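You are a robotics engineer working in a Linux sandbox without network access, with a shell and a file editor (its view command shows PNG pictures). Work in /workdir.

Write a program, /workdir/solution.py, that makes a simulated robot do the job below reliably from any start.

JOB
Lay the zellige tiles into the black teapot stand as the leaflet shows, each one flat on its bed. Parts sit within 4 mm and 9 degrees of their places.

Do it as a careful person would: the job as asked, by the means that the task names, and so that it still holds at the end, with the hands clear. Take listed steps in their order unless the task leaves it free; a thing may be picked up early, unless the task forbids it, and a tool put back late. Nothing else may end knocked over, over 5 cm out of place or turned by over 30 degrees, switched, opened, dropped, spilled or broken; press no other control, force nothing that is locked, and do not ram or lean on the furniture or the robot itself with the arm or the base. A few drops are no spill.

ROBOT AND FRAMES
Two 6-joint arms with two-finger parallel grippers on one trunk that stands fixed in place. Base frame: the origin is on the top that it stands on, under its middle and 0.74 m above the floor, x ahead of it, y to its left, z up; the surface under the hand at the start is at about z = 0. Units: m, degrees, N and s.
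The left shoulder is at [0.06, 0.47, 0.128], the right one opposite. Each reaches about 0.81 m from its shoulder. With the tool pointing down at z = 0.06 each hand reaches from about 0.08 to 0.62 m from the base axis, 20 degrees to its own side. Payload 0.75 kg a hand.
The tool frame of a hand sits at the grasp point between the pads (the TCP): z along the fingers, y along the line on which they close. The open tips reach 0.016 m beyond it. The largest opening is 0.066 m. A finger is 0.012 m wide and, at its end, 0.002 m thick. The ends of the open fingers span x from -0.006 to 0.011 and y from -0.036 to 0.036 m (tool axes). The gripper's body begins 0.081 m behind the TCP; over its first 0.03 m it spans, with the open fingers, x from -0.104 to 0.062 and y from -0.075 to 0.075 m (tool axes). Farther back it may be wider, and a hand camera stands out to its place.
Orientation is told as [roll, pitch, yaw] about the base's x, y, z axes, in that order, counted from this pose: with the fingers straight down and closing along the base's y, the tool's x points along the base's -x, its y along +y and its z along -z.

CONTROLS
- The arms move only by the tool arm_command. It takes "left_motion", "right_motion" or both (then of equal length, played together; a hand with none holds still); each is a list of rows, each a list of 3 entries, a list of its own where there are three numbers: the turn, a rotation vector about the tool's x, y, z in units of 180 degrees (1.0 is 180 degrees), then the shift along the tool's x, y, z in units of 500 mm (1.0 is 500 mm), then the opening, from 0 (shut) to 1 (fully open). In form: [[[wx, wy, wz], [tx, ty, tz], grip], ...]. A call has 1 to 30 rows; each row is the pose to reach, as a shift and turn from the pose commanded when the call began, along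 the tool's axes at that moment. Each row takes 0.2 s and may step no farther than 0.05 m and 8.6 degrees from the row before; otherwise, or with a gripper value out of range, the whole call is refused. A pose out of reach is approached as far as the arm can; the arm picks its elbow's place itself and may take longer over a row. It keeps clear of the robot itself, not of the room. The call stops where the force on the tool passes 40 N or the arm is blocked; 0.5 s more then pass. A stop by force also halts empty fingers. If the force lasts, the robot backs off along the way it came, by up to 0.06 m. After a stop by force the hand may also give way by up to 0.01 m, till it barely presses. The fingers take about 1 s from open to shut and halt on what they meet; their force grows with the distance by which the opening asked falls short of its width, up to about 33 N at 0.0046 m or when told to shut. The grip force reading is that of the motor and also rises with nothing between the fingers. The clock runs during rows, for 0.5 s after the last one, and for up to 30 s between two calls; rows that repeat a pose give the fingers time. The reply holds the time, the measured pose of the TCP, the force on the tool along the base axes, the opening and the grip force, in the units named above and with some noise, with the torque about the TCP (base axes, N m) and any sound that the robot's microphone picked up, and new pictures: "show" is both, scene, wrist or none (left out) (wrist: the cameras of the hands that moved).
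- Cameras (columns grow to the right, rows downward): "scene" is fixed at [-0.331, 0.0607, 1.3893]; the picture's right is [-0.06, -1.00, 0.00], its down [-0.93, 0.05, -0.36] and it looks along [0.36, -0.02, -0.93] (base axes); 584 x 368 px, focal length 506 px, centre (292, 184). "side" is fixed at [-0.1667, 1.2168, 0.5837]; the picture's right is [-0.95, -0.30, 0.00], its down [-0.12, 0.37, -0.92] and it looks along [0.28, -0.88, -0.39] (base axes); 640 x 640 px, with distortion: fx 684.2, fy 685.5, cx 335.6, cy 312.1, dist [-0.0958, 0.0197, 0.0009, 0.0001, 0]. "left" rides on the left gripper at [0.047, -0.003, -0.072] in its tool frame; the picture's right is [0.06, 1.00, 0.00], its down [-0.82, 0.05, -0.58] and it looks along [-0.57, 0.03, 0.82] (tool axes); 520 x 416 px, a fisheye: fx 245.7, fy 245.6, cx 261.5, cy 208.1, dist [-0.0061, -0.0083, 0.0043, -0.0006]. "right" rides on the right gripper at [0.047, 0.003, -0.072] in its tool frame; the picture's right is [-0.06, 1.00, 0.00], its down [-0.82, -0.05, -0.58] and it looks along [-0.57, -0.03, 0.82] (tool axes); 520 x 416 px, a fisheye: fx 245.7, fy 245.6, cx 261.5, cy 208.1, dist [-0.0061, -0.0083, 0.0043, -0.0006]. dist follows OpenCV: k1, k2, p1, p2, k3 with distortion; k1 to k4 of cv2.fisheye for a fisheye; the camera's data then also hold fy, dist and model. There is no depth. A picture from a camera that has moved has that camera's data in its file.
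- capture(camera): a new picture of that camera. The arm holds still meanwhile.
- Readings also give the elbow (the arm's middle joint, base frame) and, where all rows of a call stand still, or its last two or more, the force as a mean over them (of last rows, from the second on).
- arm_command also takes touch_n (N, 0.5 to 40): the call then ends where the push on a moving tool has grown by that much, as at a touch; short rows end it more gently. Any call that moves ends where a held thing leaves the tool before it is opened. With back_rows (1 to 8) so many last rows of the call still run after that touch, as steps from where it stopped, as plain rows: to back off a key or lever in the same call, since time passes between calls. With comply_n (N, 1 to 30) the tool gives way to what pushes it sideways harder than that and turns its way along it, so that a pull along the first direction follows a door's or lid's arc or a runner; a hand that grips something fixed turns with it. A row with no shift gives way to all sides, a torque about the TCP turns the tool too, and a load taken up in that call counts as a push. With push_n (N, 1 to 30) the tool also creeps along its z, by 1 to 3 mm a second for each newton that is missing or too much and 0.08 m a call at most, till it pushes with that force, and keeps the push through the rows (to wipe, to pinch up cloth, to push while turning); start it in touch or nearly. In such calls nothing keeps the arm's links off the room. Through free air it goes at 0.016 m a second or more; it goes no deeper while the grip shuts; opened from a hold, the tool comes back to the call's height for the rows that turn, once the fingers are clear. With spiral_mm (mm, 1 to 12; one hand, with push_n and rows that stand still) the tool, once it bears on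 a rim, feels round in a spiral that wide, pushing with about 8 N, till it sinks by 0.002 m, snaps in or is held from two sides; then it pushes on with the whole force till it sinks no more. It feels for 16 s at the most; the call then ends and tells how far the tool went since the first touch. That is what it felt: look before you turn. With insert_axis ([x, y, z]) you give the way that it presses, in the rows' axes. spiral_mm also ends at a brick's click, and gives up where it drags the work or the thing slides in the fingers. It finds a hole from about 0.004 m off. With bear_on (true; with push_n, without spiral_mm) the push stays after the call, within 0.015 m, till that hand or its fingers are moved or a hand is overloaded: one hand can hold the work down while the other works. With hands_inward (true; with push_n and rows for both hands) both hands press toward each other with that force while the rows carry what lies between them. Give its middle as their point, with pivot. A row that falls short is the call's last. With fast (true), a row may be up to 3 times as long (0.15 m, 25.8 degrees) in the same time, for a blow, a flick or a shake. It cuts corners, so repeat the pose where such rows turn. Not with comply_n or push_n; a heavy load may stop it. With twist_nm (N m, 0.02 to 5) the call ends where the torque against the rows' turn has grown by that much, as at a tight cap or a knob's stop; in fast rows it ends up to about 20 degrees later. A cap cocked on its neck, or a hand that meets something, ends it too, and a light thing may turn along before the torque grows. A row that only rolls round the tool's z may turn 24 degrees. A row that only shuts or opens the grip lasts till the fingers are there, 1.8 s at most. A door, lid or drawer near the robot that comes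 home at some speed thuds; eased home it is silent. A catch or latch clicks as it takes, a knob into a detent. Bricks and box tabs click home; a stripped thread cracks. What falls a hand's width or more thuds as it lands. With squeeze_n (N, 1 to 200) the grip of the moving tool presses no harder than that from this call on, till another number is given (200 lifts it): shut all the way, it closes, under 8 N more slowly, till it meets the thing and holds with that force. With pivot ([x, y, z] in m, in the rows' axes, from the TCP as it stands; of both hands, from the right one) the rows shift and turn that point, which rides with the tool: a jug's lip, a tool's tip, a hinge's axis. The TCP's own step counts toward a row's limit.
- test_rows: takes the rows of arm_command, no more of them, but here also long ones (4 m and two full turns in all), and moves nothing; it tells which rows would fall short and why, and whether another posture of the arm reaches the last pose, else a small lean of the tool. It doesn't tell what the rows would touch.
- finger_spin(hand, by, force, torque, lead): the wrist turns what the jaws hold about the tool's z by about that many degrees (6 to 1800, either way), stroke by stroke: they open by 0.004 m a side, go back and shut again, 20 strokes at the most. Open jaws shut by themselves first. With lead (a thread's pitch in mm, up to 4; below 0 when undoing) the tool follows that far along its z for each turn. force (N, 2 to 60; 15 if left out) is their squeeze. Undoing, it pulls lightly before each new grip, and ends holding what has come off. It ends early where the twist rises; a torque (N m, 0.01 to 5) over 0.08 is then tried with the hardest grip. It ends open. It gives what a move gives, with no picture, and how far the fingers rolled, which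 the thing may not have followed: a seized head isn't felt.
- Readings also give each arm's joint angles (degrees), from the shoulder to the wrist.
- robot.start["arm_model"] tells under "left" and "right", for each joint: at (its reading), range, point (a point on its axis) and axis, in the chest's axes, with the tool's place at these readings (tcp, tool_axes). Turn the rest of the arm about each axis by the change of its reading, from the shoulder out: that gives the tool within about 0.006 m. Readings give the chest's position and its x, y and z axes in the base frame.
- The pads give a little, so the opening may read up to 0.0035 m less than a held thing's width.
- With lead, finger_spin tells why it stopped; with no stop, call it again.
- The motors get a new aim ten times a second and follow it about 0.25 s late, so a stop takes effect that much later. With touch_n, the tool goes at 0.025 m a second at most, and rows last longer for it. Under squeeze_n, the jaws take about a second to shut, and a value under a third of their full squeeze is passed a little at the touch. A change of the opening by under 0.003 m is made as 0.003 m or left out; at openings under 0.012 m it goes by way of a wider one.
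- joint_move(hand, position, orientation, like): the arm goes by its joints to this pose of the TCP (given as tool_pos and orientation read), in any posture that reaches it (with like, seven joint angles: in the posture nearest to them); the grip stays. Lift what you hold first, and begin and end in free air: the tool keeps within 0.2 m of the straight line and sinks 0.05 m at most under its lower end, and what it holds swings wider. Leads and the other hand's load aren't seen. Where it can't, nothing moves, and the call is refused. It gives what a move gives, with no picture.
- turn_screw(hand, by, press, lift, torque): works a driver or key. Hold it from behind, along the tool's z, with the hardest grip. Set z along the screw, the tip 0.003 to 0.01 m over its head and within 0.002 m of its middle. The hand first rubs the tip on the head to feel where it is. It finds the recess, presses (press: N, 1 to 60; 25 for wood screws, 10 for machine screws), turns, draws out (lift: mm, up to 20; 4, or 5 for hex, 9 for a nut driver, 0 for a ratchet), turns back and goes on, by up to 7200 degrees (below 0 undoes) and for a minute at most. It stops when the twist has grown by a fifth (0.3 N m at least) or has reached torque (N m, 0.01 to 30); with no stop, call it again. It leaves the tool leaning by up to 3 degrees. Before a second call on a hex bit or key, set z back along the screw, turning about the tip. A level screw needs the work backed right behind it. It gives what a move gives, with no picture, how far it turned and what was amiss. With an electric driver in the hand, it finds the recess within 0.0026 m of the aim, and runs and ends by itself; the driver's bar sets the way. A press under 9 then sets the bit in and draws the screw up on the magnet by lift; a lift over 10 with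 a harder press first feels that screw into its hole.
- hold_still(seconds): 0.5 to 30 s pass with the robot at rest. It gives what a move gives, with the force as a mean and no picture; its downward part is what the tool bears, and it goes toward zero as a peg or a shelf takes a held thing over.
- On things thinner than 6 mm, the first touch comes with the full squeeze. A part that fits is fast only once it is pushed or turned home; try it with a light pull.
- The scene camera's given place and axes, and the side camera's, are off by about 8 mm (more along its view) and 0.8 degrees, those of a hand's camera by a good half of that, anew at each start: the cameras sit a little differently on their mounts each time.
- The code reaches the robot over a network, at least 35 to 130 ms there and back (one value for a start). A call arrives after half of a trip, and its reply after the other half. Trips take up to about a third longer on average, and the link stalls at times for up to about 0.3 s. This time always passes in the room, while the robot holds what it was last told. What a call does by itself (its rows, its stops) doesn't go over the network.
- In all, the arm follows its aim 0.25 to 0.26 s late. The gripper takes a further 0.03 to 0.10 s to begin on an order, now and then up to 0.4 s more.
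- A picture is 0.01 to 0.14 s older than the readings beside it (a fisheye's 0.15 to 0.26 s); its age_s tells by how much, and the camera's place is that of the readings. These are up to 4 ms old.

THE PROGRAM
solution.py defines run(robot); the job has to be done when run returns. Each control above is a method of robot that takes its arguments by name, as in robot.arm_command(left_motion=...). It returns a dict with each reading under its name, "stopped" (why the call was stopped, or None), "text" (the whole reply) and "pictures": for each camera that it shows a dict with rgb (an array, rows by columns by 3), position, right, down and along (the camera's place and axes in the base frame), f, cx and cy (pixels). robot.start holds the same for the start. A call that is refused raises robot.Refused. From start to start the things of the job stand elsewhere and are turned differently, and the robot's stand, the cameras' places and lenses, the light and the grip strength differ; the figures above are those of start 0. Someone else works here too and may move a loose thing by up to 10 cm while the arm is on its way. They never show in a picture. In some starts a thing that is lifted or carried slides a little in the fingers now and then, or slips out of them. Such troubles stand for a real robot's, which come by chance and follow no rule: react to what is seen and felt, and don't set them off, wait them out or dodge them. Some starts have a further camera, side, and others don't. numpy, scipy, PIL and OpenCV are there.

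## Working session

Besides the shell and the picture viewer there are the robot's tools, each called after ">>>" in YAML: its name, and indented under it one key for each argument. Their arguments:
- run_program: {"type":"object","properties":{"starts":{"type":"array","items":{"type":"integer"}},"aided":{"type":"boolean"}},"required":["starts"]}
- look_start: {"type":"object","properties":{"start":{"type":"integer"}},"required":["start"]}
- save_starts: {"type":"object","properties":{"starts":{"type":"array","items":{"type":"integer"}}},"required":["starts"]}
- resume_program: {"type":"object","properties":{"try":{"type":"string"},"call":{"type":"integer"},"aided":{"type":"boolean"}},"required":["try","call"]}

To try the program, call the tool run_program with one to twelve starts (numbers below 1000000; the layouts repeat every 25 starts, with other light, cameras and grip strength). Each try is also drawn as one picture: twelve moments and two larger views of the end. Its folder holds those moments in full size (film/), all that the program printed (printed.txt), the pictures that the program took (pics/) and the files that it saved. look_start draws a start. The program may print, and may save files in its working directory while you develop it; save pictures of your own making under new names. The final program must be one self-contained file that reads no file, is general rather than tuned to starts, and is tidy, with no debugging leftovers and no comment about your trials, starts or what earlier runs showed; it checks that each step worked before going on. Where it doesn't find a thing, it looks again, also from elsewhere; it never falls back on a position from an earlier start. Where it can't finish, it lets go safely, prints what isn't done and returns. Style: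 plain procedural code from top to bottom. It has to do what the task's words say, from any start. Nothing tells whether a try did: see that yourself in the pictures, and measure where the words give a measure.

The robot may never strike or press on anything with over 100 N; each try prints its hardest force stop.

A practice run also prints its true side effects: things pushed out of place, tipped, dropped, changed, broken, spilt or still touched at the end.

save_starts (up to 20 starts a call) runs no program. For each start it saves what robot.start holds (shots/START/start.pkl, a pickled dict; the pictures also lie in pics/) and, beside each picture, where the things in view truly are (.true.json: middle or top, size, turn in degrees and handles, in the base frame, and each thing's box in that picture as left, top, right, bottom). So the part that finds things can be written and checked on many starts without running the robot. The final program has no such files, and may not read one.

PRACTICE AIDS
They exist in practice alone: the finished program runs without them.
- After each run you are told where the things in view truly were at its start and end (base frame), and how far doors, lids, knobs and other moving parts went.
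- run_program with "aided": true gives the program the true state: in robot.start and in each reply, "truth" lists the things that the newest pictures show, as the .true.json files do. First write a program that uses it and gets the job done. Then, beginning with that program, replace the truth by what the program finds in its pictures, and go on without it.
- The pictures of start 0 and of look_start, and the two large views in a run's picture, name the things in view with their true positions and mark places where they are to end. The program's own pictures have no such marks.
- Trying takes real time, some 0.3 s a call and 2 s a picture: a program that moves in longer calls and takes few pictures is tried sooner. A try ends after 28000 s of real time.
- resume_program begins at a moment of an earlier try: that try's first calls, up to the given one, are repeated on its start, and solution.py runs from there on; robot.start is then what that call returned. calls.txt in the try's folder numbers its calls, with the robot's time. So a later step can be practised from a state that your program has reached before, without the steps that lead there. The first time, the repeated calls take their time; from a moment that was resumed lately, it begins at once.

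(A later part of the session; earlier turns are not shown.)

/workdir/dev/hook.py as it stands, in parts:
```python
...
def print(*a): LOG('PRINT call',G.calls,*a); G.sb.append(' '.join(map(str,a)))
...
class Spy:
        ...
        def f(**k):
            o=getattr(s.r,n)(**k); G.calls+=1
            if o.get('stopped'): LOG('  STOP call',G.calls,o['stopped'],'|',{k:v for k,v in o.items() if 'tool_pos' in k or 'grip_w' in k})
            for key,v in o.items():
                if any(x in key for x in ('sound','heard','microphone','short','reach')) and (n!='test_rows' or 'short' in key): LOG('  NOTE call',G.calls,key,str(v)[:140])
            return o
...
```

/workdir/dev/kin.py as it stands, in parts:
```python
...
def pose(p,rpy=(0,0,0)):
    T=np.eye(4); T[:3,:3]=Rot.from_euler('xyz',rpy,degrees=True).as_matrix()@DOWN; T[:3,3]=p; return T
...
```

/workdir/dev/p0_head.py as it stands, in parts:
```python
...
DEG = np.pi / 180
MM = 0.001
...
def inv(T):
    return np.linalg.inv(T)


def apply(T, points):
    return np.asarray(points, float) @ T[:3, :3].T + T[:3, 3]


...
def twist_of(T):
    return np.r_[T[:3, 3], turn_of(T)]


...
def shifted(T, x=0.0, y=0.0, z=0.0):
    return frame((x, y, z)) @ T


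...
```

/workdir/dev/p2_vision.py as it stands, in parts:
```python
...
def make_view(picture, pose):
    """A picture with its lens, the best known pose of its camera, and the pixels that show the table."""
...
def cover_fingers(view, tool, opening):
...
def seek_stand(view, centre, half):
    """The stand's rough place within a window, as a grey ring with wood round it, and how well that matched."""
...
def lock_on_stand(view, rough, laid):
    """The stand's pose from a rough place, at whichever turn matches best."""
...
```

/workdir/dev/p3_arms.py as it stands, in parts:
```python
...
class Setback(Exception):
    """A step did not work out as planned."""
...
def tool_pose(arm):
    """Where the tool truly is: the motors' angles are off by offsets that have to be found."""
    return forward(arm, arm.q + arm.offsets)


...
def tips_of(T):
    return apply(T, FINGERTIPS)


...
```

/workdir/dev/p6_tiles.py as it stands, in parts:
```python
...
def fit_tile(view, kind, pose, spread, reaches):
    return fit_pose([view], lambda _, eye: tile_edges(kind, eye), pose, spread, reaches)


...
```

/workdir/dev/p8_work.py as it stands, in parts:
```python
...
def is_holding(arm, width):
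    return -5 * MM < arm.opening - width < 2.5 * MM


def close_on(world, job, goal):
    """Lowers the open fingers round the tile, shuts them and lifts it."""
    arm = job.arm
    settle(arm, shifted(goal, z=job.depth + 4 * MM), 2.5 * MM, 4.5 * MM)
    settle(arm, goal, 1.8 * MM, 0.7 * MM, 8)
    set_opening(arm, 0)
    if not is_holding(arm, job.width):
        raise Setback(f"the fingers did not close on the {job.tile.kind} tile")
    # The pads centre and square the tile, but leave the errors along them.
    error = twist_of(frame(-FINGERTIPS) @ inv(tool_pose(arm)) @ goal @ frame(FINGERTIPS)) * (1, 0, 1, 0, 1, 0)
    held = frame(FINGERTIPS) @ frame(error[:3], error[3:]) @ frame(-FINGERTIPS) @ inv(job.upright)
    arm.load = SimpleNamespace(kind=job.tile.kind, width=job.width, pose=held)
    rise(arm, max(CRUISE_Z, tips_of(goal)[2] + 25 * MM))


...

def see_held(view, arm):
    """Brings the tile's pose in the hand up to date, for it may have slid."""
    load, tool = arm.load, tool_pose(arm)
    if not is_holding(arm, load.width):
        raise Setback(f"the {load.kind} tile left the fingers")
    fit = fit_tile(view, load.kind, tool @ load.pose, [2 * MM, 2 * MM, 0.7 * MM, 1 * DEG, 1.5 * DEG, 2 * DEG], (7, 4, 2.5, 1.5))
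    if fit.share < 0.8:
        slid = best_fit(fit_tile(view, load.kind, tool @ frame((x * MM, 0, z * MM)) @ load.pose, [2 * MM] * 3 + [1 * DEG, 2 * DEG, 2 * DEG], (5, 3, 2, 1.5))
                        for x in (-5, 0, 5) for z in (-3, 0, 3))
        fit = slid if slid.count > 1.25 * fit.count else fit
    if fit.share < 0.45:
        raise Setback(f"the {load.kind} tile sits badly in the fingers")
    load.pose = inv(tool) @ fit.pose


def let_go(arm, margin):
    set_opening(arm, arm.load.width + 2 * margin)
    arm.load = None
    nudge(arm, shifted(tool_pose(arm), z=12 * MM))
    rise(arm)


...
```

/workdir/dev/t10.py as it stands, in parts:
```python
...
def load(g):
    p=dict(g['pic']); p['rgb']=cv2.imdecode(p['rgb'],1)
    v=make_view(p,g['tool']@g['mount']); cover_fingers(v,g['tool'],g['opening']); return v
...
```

View /workdir/dev/v.png

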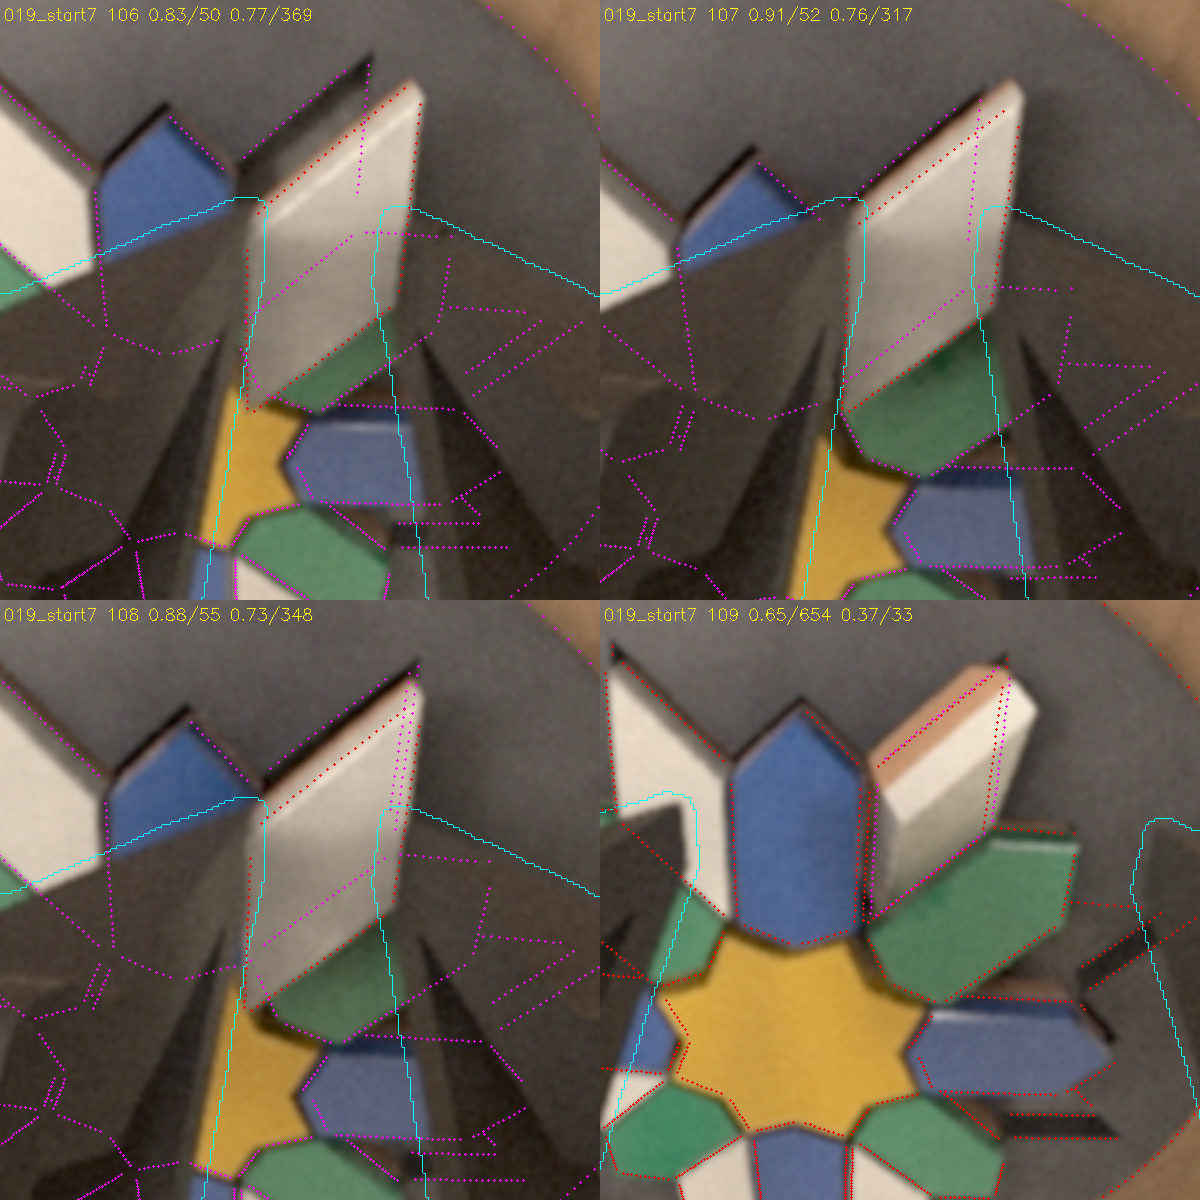

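```bash
cd /workdir/dev; cat > t12.py <<'EOF'
from dl import *
for d in sorted(glob.glob('../runs/01[6-9]*')):
    if not os.path.exists(d+'/pics.pkl'): continue
    P=pickle.load(open(d+'/pics.pkl','rb'))
    prev=None;n=0
    for i,g in enumerate(P):
        if not g.get('load') or not g.get('truth'): prev=None; continue
        est=g['tool']@g['load'][1]
        c=est[:3,3]-est[:3,2]*0.008
        tt=[t for t in g['truth'] if 'tile' in t['name'] and np.linalg.norm(np.array(t['centre'])-c)<0.012]
        if not tt: prev=None; continue
        t=min(tt,key=lambda t:np.linalg.norm(np.array(t['centre'])-c))
        loc=apply(inv(g['tool']),t['centre'])*1000
        e=(loc-apply(inv(g['tool']),c)*1000)
        n+=1
        ch=loc-prev if prev is not None else e
        if np.linalg.norm(ch)>2.2 or t['tilt']>6: print(d[8:],i,g['load'][0],'first' if prev is None else 'later','change',ch,'err',e,'tilt',t['tilt'],'open',round(g['opening']*1000,1))
        prev=loc
    print(d,n)
print(t)
EOF
python t12.py
```

```text
../runs/018_start1 0
../runs/018_start2 0
../runs/018_start3 0
../runs/018_start5 0
019_start0 21 star first change [3.   0.79 0.08] err [3.   0.79 0.08] tilt 0 open 50.5
019_start0 27 blue first change [-1.23 -2.22 -0.23] err [-1.23 -2.22 -0.23] tilt 0 open 20.8
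019_start0 33 blue first change [ 2.11 -1.24  0.55] err [ 2.11 -1.24  0.55] tilt 0 open 20.8
019_start0 59 green first change [ 1.7  -3.04  3.28] err [ 1.7  -3.04  3.28] tilt 2 open 20.8
019_start0 65 green first change [-2.9  -1.39 -1.01] err [-2.9  -1.39 -1.01] tilt 0 open 20.8
019_start0 71 green first change [3.19 1.07 0.18] err [3.19 1.07 0.18] tilt 1 open 20.8
019_start0 77 white first change [-0.58 -2.87 -1.05] err [-0.58 -2.87 -1.05] tilt 1 open 18.5
019_start0 83 white first change [-1.37 -2.48 -0.33] err [-1.37 -2.48 -0.33] tilt 1 open 18.5
019_start0 95 white first change [ 3.66  1.93 -1.77] err [ 3.66  1.93 -1.77] tilt 1 open 18.5
019_start0 101 white first change [-2.38 -0.93 -0.84] err [-2.38 -0.93 -0.84] tilt 0 open 18.5
019_start0 107 white first change [ 0.38 -3.78  0.22] err [ 0.38 -3.78  0.22] tilt 0 open 18.5
019_start0 113 white first change [ 3.36  1.66 -1.01] err [ 3.36  1.66 -1.01] tilt 1 open 18.5
019_start0 119 white first change [ 2.27 -1.54 -0.93] err [ 2.27 -1.54 -0.93] tilt 0 open 18.5
019_start0 128 white first change [-2.9  -0.63 -0.79] err [-2.9  -0.63 -0.79] tilt 0 open 18.5
019_start0 135 white later change [ 3.16 -1.91  0.46] err [ 2.47 -2.91 -3.58] tilt 2 open 18.5
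019_start0 144 white first change [2.48 0.86 0.04] err [2.48 0.86 0.04] tilt 0 open 18.5
019_start0 151 white later change [-4.62 -4.2  -0.15] err [ 1.57 -4.24 -4.04] tilt 4 open 18.5
019_start0 160 white first change [2.23 3.63 0.17] err [2.23 3.63 0.17] tilt 1 open 18.5
../runs/019_start0 61
019_start12 80 green first change [1.44 1.11 3.3 ] err [1.44 1.11 3.3 ] tilt 2 open 21.1
019_start12 86 white first change [ 0.87  1.75 -1.5 ] err [ 0.87  1.75 -1.5 ] tilt 1 open 18.7
019_start12 98 white first change [ 1.41  2.05 -0.89] err [ 1.41  2.05 -0.89] tilt 0 open 18.7
019_start12 104 white first change [-0.16  1.62  1.96] err [-0.16  1.62  1.96] tilt 0 open 18.7
019_start12 110 white first change [ 1.45 -2.71 -1.22] err [ 1.45 -2.71 -1.22] tilt 0 open 18.7
019_start12 122 white first change [1.34 1.77 2.52] err [1.34 1.77 2.52] tilt 0 open 18.7
019_start12 131 white first change [ 1.57  2.28 -1.13] err [ 1.57  2.28 -1.13] tilt 0 open 18.7
../runs/019_start12 45
../runs/019_start16 0
019_start2 24 star first change [2.33 5.   0.16] err [2.33 5.   0.16] tilt 0 open 50.7
019_start2 30 blue first change [ 2.07 -6.43  0.31] err [ 2.07 -6.43  0.31] tilt 2 open 20.9
019_start2 36 blue first change [5.09 2.07 0.83] err [5.09 2.07 0.83] tilt 0 open 20.9
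019_start2 48 blue first change [6.08 1.03 0.67] err [6.08 1.03 0.67] tilt 1 open 21.1
019_start2 54 green first change [ 5.5  -2.91  0.24] err [ 5.5  -2.91  0.24] tilt 2 open 21.1
019_start2 61 green first change [ 5.61 -0.91  0.24] err [ 5.61 -0.91  0.24] tilt 0 open 20.9
019_start2 74 green first change [-3.72 -5.68 -0.81] err [-3.72 -5.68 -0.81] tilt 2 open 21.1
019_start2 80 white first change [1.55 4.91 0.03] err [1.55 4.91 0.03] tilt 0 open 18.4
019_start2 86 white first change [ 1.3  -6.66  0.19] err [ 1.3  -6.66  0.19] tilt 0 open 18.4
019_start2 92 white first change [ 3.04  5.13 -0.98] err [ 3.04  5.13 -0.98] tilt 0 open 18.4
019_start2 98 white first change [ 1.27 -6.13  0.42] err [ 1.27 -6.13  0.42] tilt 1 open 18.4
019_start2 104 white first change [ 4.19  2.68 -0.38] err [ 4.19  2.68 -0.38] tilt 1 open 18.4
019_start2 110 white first change [-2.1   4.17 -0.38] err [-2.1   4.17 -0.38] tilt 1 open 18.4
019_start2 116 white first change [ 5.9   1.56 -0.43] err [ 5.9   1.56 -0.43] tilt 0 open 18.4
019_start2 122 white first change [ 1.08  5.39 -0.11] err [ 1.08  5.39 -0.11] tilt 0 open 18.4
../runs/019_start2 45
019_start5 38 blue first change [-0.36 -0.99  3.91] err [-0.36 -0.99  3.91] tilt 0 open 21.1
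019_start5 74 green first change [ 1.78 -1.58 -0.35] err [ 1.78 -1.58 -0.35] tilt 2 open 21.1
019_start5 106 white first change [ 0.05  1.63 -2.1 ] err [ 0.05  1.63 -2.1 ] tilt 1 open 18.7
019_start5 136 white first change [1.77 0.36 1.86] err [1.77 0.36 1.86] tilt 1 open 18.7
../runs/019_start5 45
019_start7 23 star first change [ 1.32  3.83 -1.03] err [ 1.32  3.83 -1.03] tilt 1 open 51.5
019_start7 29 blue first change [ 1.02 -4.27  2.32] err [ 1.02 -4.27  2.32] tilt 1 open 20.8
019_start7 35 blue first change [3.43 0.94 0.31] err [3.43 0.94 0.31] tilt 0 open 21.1
019_start7 51 blue first change [3.27 0.97 1.05] err [3.27 0.97 1.05] tilt 1 open 20.8
019_start7 58 green first change [ 1.25  3.97 -0.17] err [ 1.25  3.97 -0.17] tilt 0 open 20.8
019_start7 64 green first change [ 3.87 -0.98 -1.14] err [ 3.87 -0.98 -1.14] tilt 0 open 21.1
019_start7 76 green first change [ 3.95 -1.56 -1.43] err [ 3.95 -1.56 -1.43] tilt 1 open 20.8
019_start7 82 white first change [ 2.07 -2.7  -0.23] err [ 2.07 -2.7  -0.23] tilt 0 open 18.2
019_start7 88 white first change [ 1.59  3.31 -1.06] err [ 1.59  3.31 -1.06] tilt 1 open 18.2
019_start7 94 white first change [ 3.6   1.41 -0.7 ] err [ 3.6   1.41 -0.7 ] tilt 0 open 18.2
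019_start7 100 white first change [-0.64  3.17 -1.88] err [-0.64  3.17 -1.88] tilt 0 open 18.2
019_start7 106 white first change [ 1.42 -2.74 -0.83] err [ 1.42 -2.74 -0.83] tilt 0 open 18.2
019_start7 115 white first change [ 4.16  1.19 -1.43] err [ 4.16  1.19 -1.43] tilt 0 open 18.2
019_start7 121 white first change [ 3.71 -1.98  0.29] err [ 3.71 -1.98  0.29] tilt 0 open 18.2
019_start7 127 white first change [ 0.08 -3.26 -1.08] err [ 0.08 -3.26 -1.08] tilt 0 open 18.2
../runs/019_start7 45
{'name': 'diamond tile', 'centre': [0.313, 0.07, 0.039], 'size': [0.051, 0.021, 0.016], 'yaw': 47.0, 'tilt': 1, 'foot_top_z': [0.031, 0.047]}
```

```bash
cd /workdir/dev; cat > t12.py <<'EOF'
from dl import *
np.set_printoptions(precision=1)
for d in sorted(glob.glob('../runs/'+sys.argv[1])):
    if not os.path.exists(d+'/pics.pkl'): continue
    P=pickle.load(open(d+'/pics.pkl','rb'))
    rows=[];first=None
    for i,g in enumerate(P):
        if not g.get('load') or not g.get('truth'): first=None; continue
        if first is None: first=g['load'][1]
        est=g['tool']@first
        c=est[:3,3]-est[:3,2]*0.008
        tt=[t for t in g['truth'] if 'tile' in t['name'] and np.linalg.norm(np.array(t['centre'])-c)<0.014]
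        if not tt: continue
        t=min(tt,key=lambda t:np.linalg.norm(np.array(t['centre'])-c))
        fitted=g['fits'][0][0][0]; cf=fitted[:3,3]-fitted[:3,2]*0.008
        rows.append((i,g,t,np.array(t['centre'])-c,np.array(t['centre'])-cf))
    if not rows: continue
    for arm in ('left','right'):
        rr=[r for r in rows if r[1]['arm']==arm]
        if not rr: continue
        med=np.median([r[3] for r in rr],0); print(d,arm,med*1000)
        for i,g,t,e,ef in rr:
            e=g['tool'][:3,:3].T@(e-med)*1000; ef=g['tool'][:3,:3].T@(ef-med)*1000
            if np.linalg.norm(e)>2.3 or np.linalg.norm(ef)>2.3: print('   ',i,g['load'][0],'true-grip',e,'true-fit',ef,'tilt',t['tilt'])
EOF
python t12.py '019*'
```

```text
../runs/019_start0 left [-1.9 -2.2  0.8]
    84 white true-grip [-0.1  0.2  0.7] true-fit [ 4.1 -0.1 -4. ] tilt 0
    85 white true-grip [-0.8 -0.1  0.3] true-fit [ 3.4 -0.5 -4.6] tilt 1
    130 white true-grip [ 0.5 -0.6 -1.1] true-fit [ 2.6 -0.2 -3.6] tilt 1
    131 white true-grip [-0.  -0.5 -1.3] true-fit [ 2.  -0.2 -3.8] tilt 1
    132 white true-grip [ 0.3  0.  -0.8] true-fit [ 2.7  0.1 -3.2] tilt 1
    133 white true-grip [ 0.6  0.2 -1.1] true-fit [ 3.2  0.3 -3.6] tilt 0
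    134 white true-grip [-0.4 -0.1 -1. ] true-fit [ 2.1 -0.1 -3.3] tilt 0
    135 white true-grip [ 1.1 -0.3 -0.4] true-fit [   1.8   -1.1 -133. ] tilt 2
    144 white true-grip [-0.3 -0.1  0.8] true-fit [ 3.2 -0.6 -2.8] tilt 0
    145 white true-grip [ 0.1 -0.5 -0.1] true-fit [ 3.6 -0.9 -3.6] tilt 1
    146 white true-grip [0.2 0.1 0.8] true-fit [ 3.5 -0.3 -2.7] tilt 2
    147 white true-grip [-0.3 -0.1 -0.1] true-fit [ 3.  -0.6 -3.4] tilt 0
    148 white true-grip [-0.2  0.8 -0.4] true-fit [ 3.1  0.3 -3.4] tilt 1
    149 white true-grip [-0.4  0.8 -0.6] true-fit [ 3.1  0.1 -3.5] tilt 2
    150 white true-grip [ 0.  -0.3 -0.5] true-fit [ 3.4 -0.9 -3.3] tilt 2
    151 white true-grip [-0.7 -1.  -0.5] true-fit [   0.8   -2.  -133.9] tilt 4
../runs/019_start0 right [-2.4 -2.5  0.2]
    59 green true-grip [0.4 0.2 3.4] true-fit [0.2 0.2 0.1] tilt 2
    60 green true-grip [-0.2 -0.1  3.3] true-fit [-0.4  0.   0.1] tilt 2
    61 green true-grip [0.4 0.1 3.7] true-fit [0.2 0.1 0.6] tilt 2
    119 white true-grip [-1.  -0.2 -0.8] true-fit [ 1.4 -0.1 -3.4] tilt 0
    120 white true-grip [-0.3  0.4 -1.2] true-fit [ 2.1  0.5 -3.8] tilt 1
    121 white true-grip [-0.   0.5 -1.4] true-fit [ 2.4  0.6 -4. ] tilt 1
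../runs/019_start12 left [1.5 0.9 0.3]
    80 green true-grip [ 0.1 -0.   3.6] true-fit [-0.5  0.1  0.4] tilt 2
    81 green true-grip [0.6 0.6 2.9] true-fit [-0.2  0.6 -0.1] tilt 1
    82 green true-grip [0.3 0.1 3. ] true-fit [-0.6  0.2 -0. ] tilt 1
    99 white true-grip [ 1.2  1.1 -0.6] true-fit [ 3.7  0.6 -3.7] tilt 1
    100 white true-grip [ 0.6  0.7 -0.7] true-fit [ 3.1  0.2 -3.8] tilt 1
    104 white true-grip [-0.3 -0.1  2.3] true-fit [-1.1  0.6  1.9] tilt 0
    105 white true-grip [0.3 0.4 2.6] true-fit [-1.5  0.9  2.5] tilt 1
    106 white true-grip [-0.3 -0.   2.7] true-fit [-0.3 -0.   0.1] tilt 0
../runs/019_start12 right [ 1.2  1.8 -0.3]
    48 blue true-grip [-1.   0.7  0.1] true-fit [ 1.7  1.  -3.3] tilt 0
    60 green true-grip [ 0.3  0.3 -0.9] true-fit [ 1.4  0.2 -2.7] tilt 1
    111 white true-grip [ 1.3 -1.2 -1.5] true-fit [ 1.  -0.8 -1.2] tilt 0
    124 white true-grip [1.1 0.6 2.1] true-fit [-0.4  0.3  1. ] tilt 1
../runs/019_start2 left [-6.3 -0.9 -0.2]
    86 white true-grip [-0.2 -0.5 -0. ] true-fit [ 4.4 -1.2 -6.2] tilt 0
    87 white true-grip [ 0.6 -0.2  0.4] true-fit [ 5.3 -1.  -6. ] tilt 1
    88 white true-grip [ 0.2 -0.2 -0.2] true-fit [ 5.  -0.7 -6.5] tilt 2
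../runs/019_start2 right [-5.4  0.1 -0. ]
../runs/019_start5 left [-1.1 -0.2  0.3]
    38 blue true-grip [-0.6  0.1  4.2] true-fit [-0.2  0.1  0.2] tilt 0
    39 blue true-grip [-0.6 -0.1  3.8] true-fit [-0.2 -0.1  0. ] tilt 1
    40 blue true-grip [-0.4 -0.7  3.7] true-fit [-3.6 -0.7  4.3] tilt 1
    136 white true-grip [0.8 0.9 2.1] true-fit [-0.4  1.   1.5] tilt 1
    137 white true-grip [0.2 0.6 2.6] true-fit [-1.   0.7  1.8] tilt 1
    138 white true-grip [0.5 1.4 2.2] true-fit [-0.5  1.4  1.2] tilt 2
../runs/019_start5 right [-1.4  0.4  1.2]
../runs/019_start7 left [-3.5  0.1  0.2]
    29 blue true-grip [-0.5 -1.2  2.5] true-fit [ 0.1 -1.1  1.9] tilt 1
    30 blue true-grip [-0.9 -0.5  2.2] true-fit [-0.2 -0.5  1.5] tilt 1
    53 blue true-grip [-0.2 -0.5  0.5] true-fit [ 2.6 -0.9 -1.9] tilt 0
    107 white true-grip [-0.1  0.1 -0.1] true-fit [ 3.5 -0.1 -3.6] tilt 0
    108 white true-grip [-0.4 -0.4 -0.9] true-fit [ 3.1 -0.9 -4.5] tilt 1
    121 white true-grip [ 0.4 -0.9  0.5] true-fit [-0.9 -0.9  2.3] tilt 0
    122 white true-grip [ 0.8 -1.3  0.4] true-fit [-0.5 -1.2  2.2] tilt 1
    123 white true-grip [ 1.5 -0.5  0.4] true-fit [-0.1 -0.5  2.5] tilt 1
../runs/019_start7 right [-3.9 -0.3  0.8]
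    58 green true-grip [-0.3  0.4  0.6] true-fit [ 2.1  0.8 -2.5] tilt 0
    59 green true-grip [-0.4  0.   0.5] true-fit [ 2.   0.4 -2.5] tilt 0
    60 green true-grip [-0.3  0.4  0.8] true-fit [ 2.1  0.8 -2.2] tilt 1
    95 white true-grip [-0.3 -0.7  0.4] true-fit [-1.3 -0.9  2.2] tilt 1
```

```bash
cd /workdir/dev; cat > t13.py <<'EOF'
from dl import *
np.set_printoptions(precision=1)
def held_fits(view,kind,gripped):
    out=[]
    for sink in np.arange(-1.5,7,1.5)*MM:
        start=shifted(gripped,z=-sink)
        fit=fit_tile(view,kind,start,[2*MM,2*MM,0.1*MM,0.7*DEG,0.7*DEG,2*DEG],(5,3.5,2.5,1.5))
        out.append((sink,fit,(inv(start)@fit.pose)))
    return out
data=[]
for d in sorted(glob.glob('../runs/'+sys.argv[1])):
    if not os.path.exists(d+'/pics.pkl'): continue
    P=pickle.load(open(d+'/pics.pkl','rb'))
    rows=[];first=None
    for i,g in enumerate(P):
        if not g.get('load') or not g.get('truth'): first=None; continue
        if first is None: first=g['load'][1]
        est=g['tool']@first
        c=est[:3,3]-est[:3,2]*0.008
        tt=[t for t in g['truth'] if 'tile' in t['name'] and np.linalg.norm(np.array(t['centre'])-c)<0.014]
        if not tt: continue
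        t=min(tt,key=lambda t:np.linalg.norm(np.array(t['centre'])-c))
        p=dict(g['pic']); p['rgb']=cv2.imdecode(p['rgb'],1)
        v=make_view(p,g['tool']@g['mount']); cover_fingers(v,g['tool'],g['opening'])
        F=held_fits(v,g['load'][0],est)
        rows.append((i,g,t,np.array(t['centre'])-c,F,est))
    for arm in ('left','right'):
        rr=[r for r in rows if r[1]['arm']==arm]
        if not rr: continue
        med=np.median([r[3] for r in rr],0)
        for i,g,t,e,F,est in rr:
            R=g['tool'][:3,:3]; tr=R.T@(e-med)*1000
            data.append((d[8:],i,g['load'][0],tr,[(s*1000,f.share,f.count,R.T@(f.pose[:3,3]-shifted(est,z=-s)[:3,3])*1000,twist_of(E)[3:]/DEG) for s,f,E in F]))
pickle.dump(data,open('t13.pkl','wb'))
for d,i,k,tr,F in data:
    if tr[2]>1.8 or i%9==0: print(d,i,k,tr,' | '.join(f'{s:.1f}: {sh:.2f} {c:.0f} dx{dd[0]:.1f}' for s,sh,c,dd,_ in F))
EOF
time python t13.py '019*'
```

```text
019_start0 27 blue [0.  0.4 0.5] -1.5: 0.58 24 dx-0.1 | 0.0: 0.71 30 dx0.2 | 1.5: 0.95 41 dx-0.9 | 3.0: 0.73 32 dx-2.1 | 4.5: 0.49 23 dx-1.8 | 6.0: 0.51 24 dx-2.2
019_start0 108 white [-0.3 -0.6  0.4] -1.5: 0.93 54 dx1.2 | 0.0: 0.94 58 dx0.3 | 1.5: 0.67 40 dx-1.1 | 3.0: 0.64 38 dx-0.4 | 4.5: 0.63 38 dx-0.9 | 6.0: 0.51 32 dx-1.3
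019_start0 135 white [ 1.1 -0.3 -0.4] -1.5: 0.87 52 dx0.8 | 0.0: 0.93 56 dx-0.1 | 1.5: 0.64 39 dx-1.3 | 3.0: 0.57 35 dx-1.0 | 4.5: 0.54 33 dx-1.4 | 6.0: 0.45 29 dx-1.7
019_start0 144 white [-0.3 -0.1  0.8] -1.5: 0.65 39 dx0.7 | 0.0: 0.68 41 dx-0.4 | 1.5: 0.72 43 dx-1.5 | 3.0: 0.75 46 dx-2.6 | 4.5: 0.57 36 dx-2.8 | 6.0: 0.14 9 dx0.0
019_start0 59 green [0.4 0.2 3.4] -1.5: 0.26 13 dx1.0 | 0.0: 0.37 17 dx1.0 | 1.5: 0.56 27 dx1.6 | 3.0: 0.93 45 dx0.3 | 4.5: 0.69 33 dx-0.7 | 6.0: 0.37 19 dx-1.2
019_start0 60 green [-0.2 -0.1  3.3] -1.5: 0.27 13 dx0.9 | 0.0: 0.42 20 dx0.9 | 1.5: 0.67 33 dx0.6 | 3.0: 0.95 46 dx0.3 | 4.5: 0.59 29 dx-0.8 | 6.0: 0.53 27 dx-0.6
019_start0 61 green [0.4 0.1 3.7] -1.5: 0.37 17 dx0.0 | 0.0: 0.39 18 dx-0.4 | 1.5: 0.60 29 dx1.5 | 3.0: 0.83 40 dx0.3 | 4.5: 0.61 28 dx-0.8 | 6.0: 0.81 41 dx-1.9
019_start0 72 green [ 0.2 -0.4 -0.1] -1.5: 0.64 24 dx0.8 | 0.0: 0.97 36 dx0.1 | 1.5: 0.83 32 dx-0.4 | 3.0: 0.50 20 dx-0.9 | 4.5: 0.37 15 dx-0.5 | 6.0: 0.39 17 dx0.7
019_start0 162 white [-0.3  0.4  0.1] -1.5: 0.91 51 dx0.5 | 0.0: 0.86 53 dx0.0 | 1.5: 0.62 37 dx-1.1 | 3.0: 0.56 38 dx-0.6 | 4.5: 0.55 34 dx-0.6 | 6.0: 0.52 34 dx-0.8
019_start12 36 blue [0.1 0.1 0.7] -1.5: 0.58 25 dx0.3 | 0.0: 0.81 35 dx0.1 | 1.5: 0.70 32 dx-1.2 | 3.0: 0.49 22 dx-0.9 | 4.5: 0.49 22 dx-1.3 | 6.0: 0.47 22 dx-1.7
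019_start12 72 green [-0.4 -1.1 -0. ] -1.5: 0.77 35 dx1.0 | 0.0: 0.70 31 dx-0.2 | 1.5: 0.48 23 dx-0.3 | 3.0: 0.40 19 dx-0.6 | 4.5: 0.37 18 dx-1.0 | 6.0: 0.25 13 dx-1.2
019_start12 80 green [ 0.1 -0.   3.6] -1.5: 0.31 14 dx0.7 | 0.0: 0.56 26 dx1.3 | 1.5: 0.61 29 dx0.9 | 3.0: 0.91 42 dx0.7 | 4.5: 0.69 30 dx-0.5 | 6.0: 0.45 20 dx-0.2
019_start12 81 green [0.6 0.6 2.9] -1.5: 0.27 13 dx0.5 | 0.0: 0.61 29 dx1.2 | 1.5: 0.59 28 dx0.9 | 3.0: 0.91 35 dx0.8 | 4.5: 0.70 30 dx-0.6 | 6.0: 0.49 22 dx-0.3
019_start12 82 green [0.3 0.1 3. ] -1.5: 0.31 14 dx0.7 | 0.0: 0.34 15 dx0.3 | 1.5: 0.50 24 dx0.9 | 3.0: 0.85 35 dx0.8 | 4.5: 0.75 35 dx-0.6 | 6.0: 0.43 20 dx-0.3
019_start12 99 white [ 1.2  1.1 -0.6] -1.5: 0.95 59 dx1.5 | 0.0: 0.66 41 dx0.2 | 1.5: 0.82 51 dx-1.3 | 3.0: 0.62 38 dx0.3 | 4.5: 0.56 35 dx-0.1 | 6.0: 0.48 32 dx-0.3
019_start12 104 white [-0.3 -0.1  2.3] -1.5: 0.61 34 dx1.4 | 0.0: 0.78 44 dx0.9 | 1.5: 0.88 51 dx0.4 | 3.0: 0.85 52 dx-0.0 | 4.5: 0.69 46 dx-0.5 | 6.0: 0.53 35 dx-0.6
019_start12 105 white [0.3 0.4 2.6] -1.5: 0.43 26 dx-0.5 | 0.0: 0.86 49 dx1.8 | 1.5: 0.92 53 dx0.3 | 3.0: 0.92 56 dx-0.2 | 4.5: 0.71 47 dx-0.6 | 6.0: 0.57 36 dx0.7
019_start12 106 white [-0.3 -0.   2.7] -1.5: 0.40 24 dx-0.6 | 0.0: 0.78 44 dx0.9 | 1.5: 0.91 53 dx0.3 | 3.0: 0.90 55 dx-0.1 | 4.5: 0.72 47 dx-0.6 | 6.0: 0.52 34 dx-0.8
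019_start12 117 white [ 0.5 -1.3  0.8] -1.5: 0.78 33 dx1.9 | 0.0: 0.92 40 dx1.5 | 1.5: 0.94 41 dx0.7 | 3.0: 0.96 42 dx-0.2 | 4.5: 0.93 42 dx-1.1 | 6.0: 0.90 40 dx-2.0
019_start12 122 white [ 0.4 -0.1  2.1] -1.5: 0.44 26 dx1.4 | 0.0: 0.73 42 dx1.6 | 1.5: 0.76 48 dx1.4 | 3.0: 0.79 51 dx0.9 | 4.5: 0.80 51 dx0.2 | 6.0: 0.63 41 dx-0.6
019_start12 124 white [1.1 0.6 2.1] -1.5: 0.42 24 dx0.1 | 0.0: 0.47 30 dx-0.1 | 1.5: 0.90 57 dx1.5 | 3.0: 0.93 60 dx1.2 | 4.5: 0.79 51 dx0.1 | 6.0: 0.80 50 dx-0.5
019_start2 54 green [ 0.1  0.4 -0. ] -1.5: 0.61 25 dx0.2 | 0.0: 0.83 36 dx0.1 | 1.5: 0.93 41 dx-0.9 | 3.0: 0.59 27 dx-1.2 | 4.5: 0.54 25 dx-1.6 | 6.0: 0.48 22 dx-2.0
019_start2 99 white [-0.1 -0.4  0.2] -1.5: 0.95 56 dx1.2 | 0.0: 0.79 49 dx0.2 | 1.5: 0.64 40 dx-1.1 | 3.0: 0.65 41 dx-0.3 | 4.5: 0.60 38 dx-0.7 | 6.0: 0.52 35 dx-1.1
019_start2 36 blue [ 0.2 -0.1  0.8] -1.5: 0.31 14 dx0.7 | 0.0: 0.65 29 dx0.4 | 1.5: 0.77 34 dx-0.8 | 3.0: 0.72 33 dx-2.0 | 4.5: 0.28 13 dx-0.8 | 6.0: 0.25 12 dx-2.0
019_start2 63 green [1.  0.2 0.5] -1.5: 0.62 29 dx1.2 | 0.0: 0.93 42 dx0.1 | 1.5: 0.61 29 dx-1.4 | 3.0: 0.43 21 dx-0.6 | 4.5: 0.41 20 dx-1.0 | 6.0: 0.28 14 dx-1.3
019_start2 81 white [-0.1 -0.3  0.4] -1.5: 0.90 53 dx1.0 | 0.0: 0.71 42 dx-0.1 | 1.5: 0.65 37 dx-1.3 | 3.0: 0.63 37 dx-0.1 | 4.5: 0.58 35 dx-0.5 | 6.0: 0.51 33 dx-0.7
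019_start2 117 white [ 0.2 -0.2 -0.5] -1.5: 0.92 57 dx1.1 | 0.0: 0.79 49 dx0.2 | 1.5: 0.64 39 dx-1.1 | 3.0: 0.65 40 dx-0.2 | 4.5: 0.61 38 dx-0.5 | 6.0: 0.54 35 dx-0.9
019_start5 38 blue [-0.6  0.1  4.2] -1.5: 0.42 20 dx-0.3 | 0.0: 0.19 9 dx0.1 | 1.5: 0.55 29 dx1.5 | 3.0: 0.64 32 dx0.2 | 4.5: 0.78 39 dx-0.9 | 6.0: 0.46 24 dx-1.3
019_start5 39 blue [-0.6 -0.1  3.8] -1.5: 0.19 9 dx0.3 | 0.0: 0.32 16 dx0.8 | 1.5: 0.55 29 dx1.3 | 3.0: 0.84 42 dx0.0 | 4.5: 0.69 35 dx-1.1 | 6.0: 0.52 29 dx-1.0
019_start5 40 blue [-0.4 -0.7  3.7] -1.5: 0.40 19 dx-0.4 | 0.0: 0.43 21 dx-0.7 | 1.5: 0.55 29 dx1.3 | 3.0: 0.68 34 dx0.2 | 4.5: 0.67 34 dx-1.0 | 6.0: 0.87 43 dx-2.1
019_start5 45 blue [-0.5  1.   0.2] -1.5: 0.74 26 dx0.9 | 0.0: 0.93 33 dx-0.1 | 1.5: 0.69 27 dx-1.3 | 3.0: 0.40 17 dx-1.1 | 4.5: 0.37 15 dx-0.4 | 6.0: 0.32 14 dx-0.5
019_start5 90 white [ 1.2  0.4 -1.4] -1.5: 0.88 56 dx1.1 | 0.0: 0.65 41 dx-0.1 | 1.5: 0.91 59 dx-1.4 | 3.0: 0.58 37 dx0.1 | 4.5: 0.56 36 dx-0.2 | 6.0: 0.45 31 dx-0.2
019_start5 94 white [-0.1 -0.1  2. ] -1.5: 0.83 46 dx1.0 | 0.0: 0.83 50 dx0.5 | 1.5: 0.82 51 dx-0.2 | 3.0: 0.64 39 dx-1.4 | 4.5: 0.60 37 dx-0.3 | 6.0: 0.58 37 dx-0.6
019_start5 136 white [0.8 0.9 2.1] -1.5: 0.50 32 dx-0.4 | 0.0: 0.82 52 dx1.2 | 1.5: 0.99 63 dx0.8 | 3.0: 0.66 42 dx-0.6 | 4.5: 0.61 39 dx0.2 | 6.0: 0.55 36 dx-0.1
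019_start5 137 white [0.2 0.6 2.6] -1.5: 0.48 31 dx-0.4 | 0.0: 0.87 54 dx1.3 | 1.5: 0.98 63 dx0.8 | 3.0: 0.67 43 dx-0.4 | 4.5: 0.65 42 dx0.3 | 6.0: 0.58 38 dx0.0
019_start5 138 white [0.5 1.4 2.2] -1.5: 0.50 32 dx-0.4 | 0.0: 0.83 51 dx1.2 | 1.5: 0.98 63 dx0.7 | 3.0: 0.67 42 dx-0.5 | 4.5: 0.92 60 dx-1.9 | 6.0: 0.56 37 dx-0.3
019_start5 81 green [ 0.3  0.4 -0. ] -1.5: 0.78 34 dx1.4 | 0.0: 1.00 43 dx0.4 | 1.5: 0.55 25 dx-0.1 | 3.0: 0.48 22 dx-0.7 | 4.5: 0.48 22 dx-1.3 | 6.0: 0.28 14 dx-1.1
019_start5 108 white [-0.5  0.   0.1] -1.5: 0.89 51 dx0.7 | 0.0: 0.95 58 dx-0.1 | 1.5: 0.60 37 dx-1.7 | 3.0: 0.56 34 dx-1.4 | 4.5: 0.38 24 dx0.7 | 6.0: 0.36 23 dx0.1
019_start7 29 blue [-0.5 -1.2  2.5] -1.5: 0.55 26 dx1.4 | 0.0: 0.60 28 dx0.1 | 1.5: 0.90 42 dx-1.0 | 3.0: 0.55 27 dx-1.6 | 4.5: 0.45 23 dx-2.2 | 6.0: 0.12 6 dx-0.3
019_start7 30 blue [-0.9 -0.5  2.2] -1.5: 0.37 18 dx0.6 | 0.0: 0.64 30 dx0.0 | 1.5: 0.96 44 dx-1.1 | 3.0: 0.59 29 dx-1.6 | 4.5: 0.44 23 dx-2.3 | 6.0: 0.11 6 dx0.0
019_start7 108 white [-0.4 -0.4 -0.9] -1.5: 0.86 51 dx0.9 | 0.0: 0.62 36 dx-0.5 | 1.5: 0.64 37 dx0.5 | 3.0: 0.59 35 dx0.2 | 4.5: 0.55 35 dx-0.1 | 6.0: 0.54 35 dx-0.4
019_start7 36 blue [ 0.2 -0.2  0.9] -1.5: 0.47 21 dx1.2 | 0.0: 0.76 35 dx-0.1 | 1.5: 0.73 36 dx-1.3 | 3.0: 0.50 24 dx-1.3 | 4.5: 0.51 26 dx-1.6 | 6.0: 0.47 24 dx-1.9
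019_start7 90 white [-0.2  0.1 -0.5] -1.5: 0.78 47 dx0.8 | 0.0: 0.73 44 dx-0.3 | 1.5: 0.63 38 dx-1.5 | 3.0: 0.57 34 dx-0.0 | 4.5: 0.58 35 dx-0.4 | 6.0: 0.46 29 dx-0.5
019_start7 117 white [ 0.7 -0.  -0.5] -1.5: 0.63 39 dx1.1 | 0.0: 0.91 56 dx-0.1 | 1.5: 0.59 37 dx-1.2 | 3.0: 0.50 33 dx-1.9 | 4.5: 0.47 31 dx-1.2 | 6.0: 0.48 32 dx-1.5
real	0m20.595s
user	0m20.470s
sys	0m0.215s
```

```bash
cd /workdir/dev; cat > t14.py <<'EOF'
import pickle,numpy as np
np.set_printoptions(precision=2,suppress=True)
D=pickle.load(open('t13.pkl','rb'))
print('grip only',np.sqrt(np.mean([d[3]**2 for d in D],0)),np.abs([d[3] for d in D]).max(0))
for sig in (0.8,1.2,1.6,2.2):
  for pen,penup in ((1,1),(.9,.8),(.8,.7),(.8,0),(.7,0)):
    E=[];sh=[]
    for d,i,k,tr,F in D:
        s,share,c,dd,rot=max(F,key=lambda f:f[2]*np.exp(-(f[3][0]/sig)**2/2)*(1 if abs(f[0])<.1 else pen if f[0]>0 else penup))
        E.append(tr-(dd+(0,0,s))); sh.append(share)
    E=np.array(E); print(sig,pen,penup,np.sqrt(np.mean(E**2,0)),np.abs(E).max(0),np.percentile(sh,[0,5,50]))
EOF
python t14.py
```

```text
grip only [0.57 0.49 1.07] [1.55 1.37 4.17]
0.8 1 1 [0.58 0.54 1.25] [1.55 1.59 6.84] [0.47 0.61 0.8 ]
0.8 0.9 0.8 [0.57 0.54 1.19] [1.55 1.59 6.84] [0.47 0.61 0.8 ]
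0.8 0.8 0.7 [0.56 0.53 1.  ] [1.55 1.59 6.84] [0.47 0.62 0.8 ]
0.8 0.8 0 [0.56 0.53 1.09] [1.55 1.59 6.84] [0.43 0.61 0.79]
0.8 0.7 0 [0.56 0.53 1.06] [1.55 1.59 6.84] [0.47 0.62 0.8 ]
1.2 1 1 [0.59 0.54 1.23] [1.55 1.59 6.92] [0.47 0.63 0.83]
1.2 0.9 0.8 [0.56 0.53 0.98] [1.55 1.59 6.84] [0.47 0.62 0.81]
1.2 0.8 0.7 [0.57 0.53 0.94] [1.55 1.59 6.84] [0.47 0.62 0.8 ]
1.2 0.8 0 [0.58 0.53 0.93] [1.55 1.59 6.84] [0.47 0.62 0.8 ]
1.2 0.7 0 [0.57 0.53 0.91] [1.55 1.59 6.84] [0.47 0.62 0.8 ]
1.6 1 1 [0.56 0.55 1.25] [1.59 1.61 6.92] [0.47 0.63 0.86]
1.6 0.9 0.8 [0.59 0.53 0.92] [1.55 1.59 6.84] [0.47 0.63 0.83]
1.6 0.8 0.7 [0.57 0.53 0.91] [1.55 1.59 6.84] [0.47 0.62 0.81]
1.6 0.8 0 [0.57 0.53 0.91] [1.55 1.59 6.84] [0.47 0.62 0.8 ]
1.6 0.7 0 [0.57 0.52 0.83] [1.55 1.59 3.1 ] [0.47 0.62 0.8 ]
2.2 1 1 [0.65 0.54 1.16] [2.67 1.59 6.84] [0.52 0.64 0.87]
2.2 0.9 0.8 [0.63 0.52 0.94] [2.67 1.59 6.84] [0.47 0.63 0.85]
2.2 0.8 0.7 [0.56 0.52 0.74] [1.55 1.59 2.46] [0.47 0.63 0.82]
2.2 0.8 0 [0.55 0.52 0.74] [1.55 1.59 2.46] [0.47 0.63 0.82]
2.2 0.7 0 [0.59 0.52 0.83] [1.55 1.35 2.91] [0.47 0.62 0.8 ]
```

```bash
cd /workdir/dev; python - <<'EOF'
import re
s=open('p8_work.py').read()
a=s.index('def see_held'); b=s.index('def let_go')
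s=s[:a]+'''def see_held(view, arm):
    """Brings the tile's pose in the hand up to date, for it may have slid down."""
    load, tool = arm.load, tool_pose(arm)
    if not is_holding(arm, load.width):
        raise Setback(f"the {load.kind} tile left the fingers")
    options = []
    for sink in np.arange(-1, 5) * 1.5 * MM:
        start = shifted(tool @ load.gripped, z=-sink)
        fit = fit_tile(view, load.kind, start, [2 * MM, 2 * MM, 0.1 * MM, 0.7 * DEG, 0.7 * DEG, 2 * DEG], (5, 3.5, 2.5, 1.5))
        along = (fit.pose[:3, 3] - start[:3, 3]) @ tool[:3, 0]
        options.append((fit.count * np.exp(-(along / (3 * MM)) ** 2) * (0.78 if sink else 1), fit))
    fit = max(options, key=lambda option: option[0])[1]
    if fit.share < 0.4:
        raise Setback(f"the {load.kind} tile sits badly in the fingers")
    load.pose = inv(tool) @ fit.pose


'''+s[b:]
s=s.replace("width=job.width, pose=held)","width=job.width, gripped=held, pose=held)")
open('p8_work.py','w').write(s)
EOF
cat > t15.py <<'EOF'
from dl import *
P=pickle.load(open('../runs/019_start16/pics.pkl','rb'))
print(len(P)); print(open('../runs/019_start16/log.txt').read()[:1500])
tr=[t for g in P if g['truth'] for t in g['truth'] if 'stand' in t['name']][0]; print(tr)
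for i,g in enumerate(P[:18]):
    p=dict(g['pic']); p['rgb']=cv2.imdecode(p['rgb'],1)
    v=make_view(p,g['tool']@g['mount']); cover_fingers(v,g['tool'],g['opening'])
    rough,sc=seek_stand(v,np.array(tr['centre'][:2]),(0.12,0.12)); fit=lock_on_stand(v,rough,[])
    print(i,g['arm'],tips_of(g['tool'])*1000,rough[:2,3]*1000,round(sc,2),twist_of(fit.pose)*[1000,1000,1000,57,57,57],round(fit.share,2),round(fit.count), twist_of(g['mount'])[:3]*1000)
EOF
python t15.py
```

```text
50
  pic 0 call 3 t=4 left tips [300.8 459.  236.1] open 65.9
  pic 1 call 6 t=8 right tips [ 301.  -459.2  236.1] open 65.9
  pic 2 call 11 t=16 left tips [198.9  36.1 198.3] open 65.9
  pic 3 call 13 t=21 left tips [177.  -74.1  99.9] open 65.9
  pic 4 call 15 t=27 left tips [290.2   4.  159.7] open 65.9
  pic 5 call 17 t=33 left tips [142.5 232.4 247.1] open 65.9
  pic 6 call 19 t=39 left tips [248.  -40.2  79.6] open 65.9
  pic 7 call 21 t=45 left tips [349.2  27.8 118.8] open 65.9
  pic 8 call 24 t=55 right tips [ 175.7 -281.   204.1] open 65.9
  pic 9 call 26 t=60 right tips [ 174.3 -129.5  100.5] open 65.9
  pic 10 call 28 t=66 right tips [ 309.2 -205.1  159. ] open 65.9
  pic 11 call 30 t=72 right tips [  75.2 -412.4  244.2] open 65.9
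  pic 12 call 32 t=78 right tips [ 214.5 -201.    82.1] open 65.9
  pic 13 call 34 t=84 right tips [ 403.3 -195.9  118.1] open 65.9
  pic 14 call 39 t=95 left tips [196.8  36.7 195.5] open 65.9
  pic 15 call 41 t=99 left tips [174.8 -75.2  98.6] open 65.9
  pic 16 call 43 t=105 left tips [288.8   3.4 154.2] open 65.9
  pic 17 call 45 t=112 left tips [142.9 235.1 244.7] open 65.9
  pic 18 call 47 t=118 left tips [250.3 -38.9  79.7] open 65.9
  pic 19 call 49 t=123 left tips [349.   29.2 113. ] open 65.9
  pic 20 call 52 t=134 right tips [ 174.9 -282.6  203. ] open 65.9
  pic 21 call 54 t=138 right tips [ 176.7 -128.9  100.5] open 65.9
  pic 22 call 56 t=145 right tips [ 307.6 -202.5  158.6] open 65.9
  pic 23 call 58 t=151 right tips [  75. 
{'name': 'teapot stand', 'centre': [0.272, -0.129, 0.013], 'size': [0.208, 0.208, 0.026], 'yaw': -84.0, 'tilt': 0, 'foot_top_z': [0.0, 0.026]}
0 left [300.77 459.03 236.06] [506.  77.] 0.12 [505.16  71.67   7.33  -0.46   0.71 -19.9 ] 0.3 4 [ 46.83  -2.93 -72.68]
1 right [ 300.96 -459.23  236.14] [ 296. -109.] 0.45 [ 290.51 -112.7    11.52    3.21   -0.91    2.74] 0.88 307 [ 47.44   3.68 -70.45]
2 left [198.87  36.13 198.29] [ 280. -129.] 0.86 [ 280.9  -130.36    2.85   -0.27   -1.27    6.76] 0.88 590 [ 36.44  -5.33 -65.96]
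3 left [177.   -74.12  99.85] [ 270. -129.] 0.71 [ 271.51 -128.72    0.47   -0.13   -0.1     6.91] 0.88 465 [ 36.44  -5.33 -65.96]
4 left [290.21   4.01 159.67] [ 270. -129.] 0.65 [ 269.09 -130.72    0.38   -0.      0.06    5.65] 0.83 448 [ 36.44  -5.33 -65.96]
5 left [142.45 232.37 247.08] [ 266. -125.] 0.74 [ 269.1  -134.05   -0.98   -0.57    0.34    5.47] 0.92 474 [ 36.44  -5.33 -65.96]
6 left [247.99 -40.19  79.61] [ 266. -131.] 0.62 [ 266.79 -132.67   -0.27   -0.39    0.09    5.38] 0.87 571 [ 36.44  -5.33 -65.96]
7 left [349.23  27.85 118.82] [ 268. -127.] 0.6 [ 266.29 -132.17   -0.19   -0.14    0.15    5.29] 0.85 296 [ 36.44  -5.33 -65.96]
8 right [ 175.68 -281.01  204.14] [ 268. -119.] 0.78 [ 268.07 -121.39    5.23    2.77    1.85    2.07] 0.88 572 [ 46.29   6.87 -75.2 ]
9 right [ 174.31 -129.51  100.54] [ 262. -131.] 0.66 [ 263.03 -131.31    1.2     0.24    0.12    5.59] 0.85 535 [ 46.29   6.87 -75.2 ]
10 right [ 309.2  -205.05  159.04] [ 268. -133.] 0.65 [ 274.45 -135.3     3.66    0.04    3.43    7.08] 0.36 255 [ 46.29   6.87 -75.2 ]
11 right [  75.25 -412.38  244.19] [262. -57.] 0.52 [248.8  -97.36  17.93   5.13   2.27   5.49] 0.94 523 [ 46.29   6.87 -75.2 ]
12 right [ 214.54 -201.02   82.11] [ 246. -133.] 0.57 [ 247.26 -134.31    0.72    3.27    1.34    2.62] 0.85 516 [ 46.29   6.87 -75.2 ]
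13 right [ 403.32 -195.93  118.07] [ 228. -107.] 0.52 [ 245.62 -112.06   11.39    2.66   -0.09    3.58] 0.83 513 [ 46.29   6.87 -75.2 ]
14 left [196.76  36.66 195.51] [ 266. -127.] 0.91 [ 268.33 -131.71   -0.37   -0.14    0.26    5.42] 0.89 593 [ 36.44  -5.33 -65.96]
15 left [174.75 -75.23  98.6 ] [ 266. -129.] 0.71 [ 267.93 -129.44    0.43    0.     -0.18    6.57] 0.87 456 [ 36.44  -5.33 -65.96]
16 left [288.79   3.38 154.24] [ 268. -129.] 0.64 [ 268.02 -130.79   -0.2    -0.03    0.01    5.51] 0.84 440 [ 36.44  -5.33 -65.96]
17 left [142.91 235.07 244.72] [ 264. -123.] 0.76 [ 267.8  -134.14   -2.26   -0.64    0.54    5.14] 0.92 475 [ 36.44  -5.33 -65.96]
```

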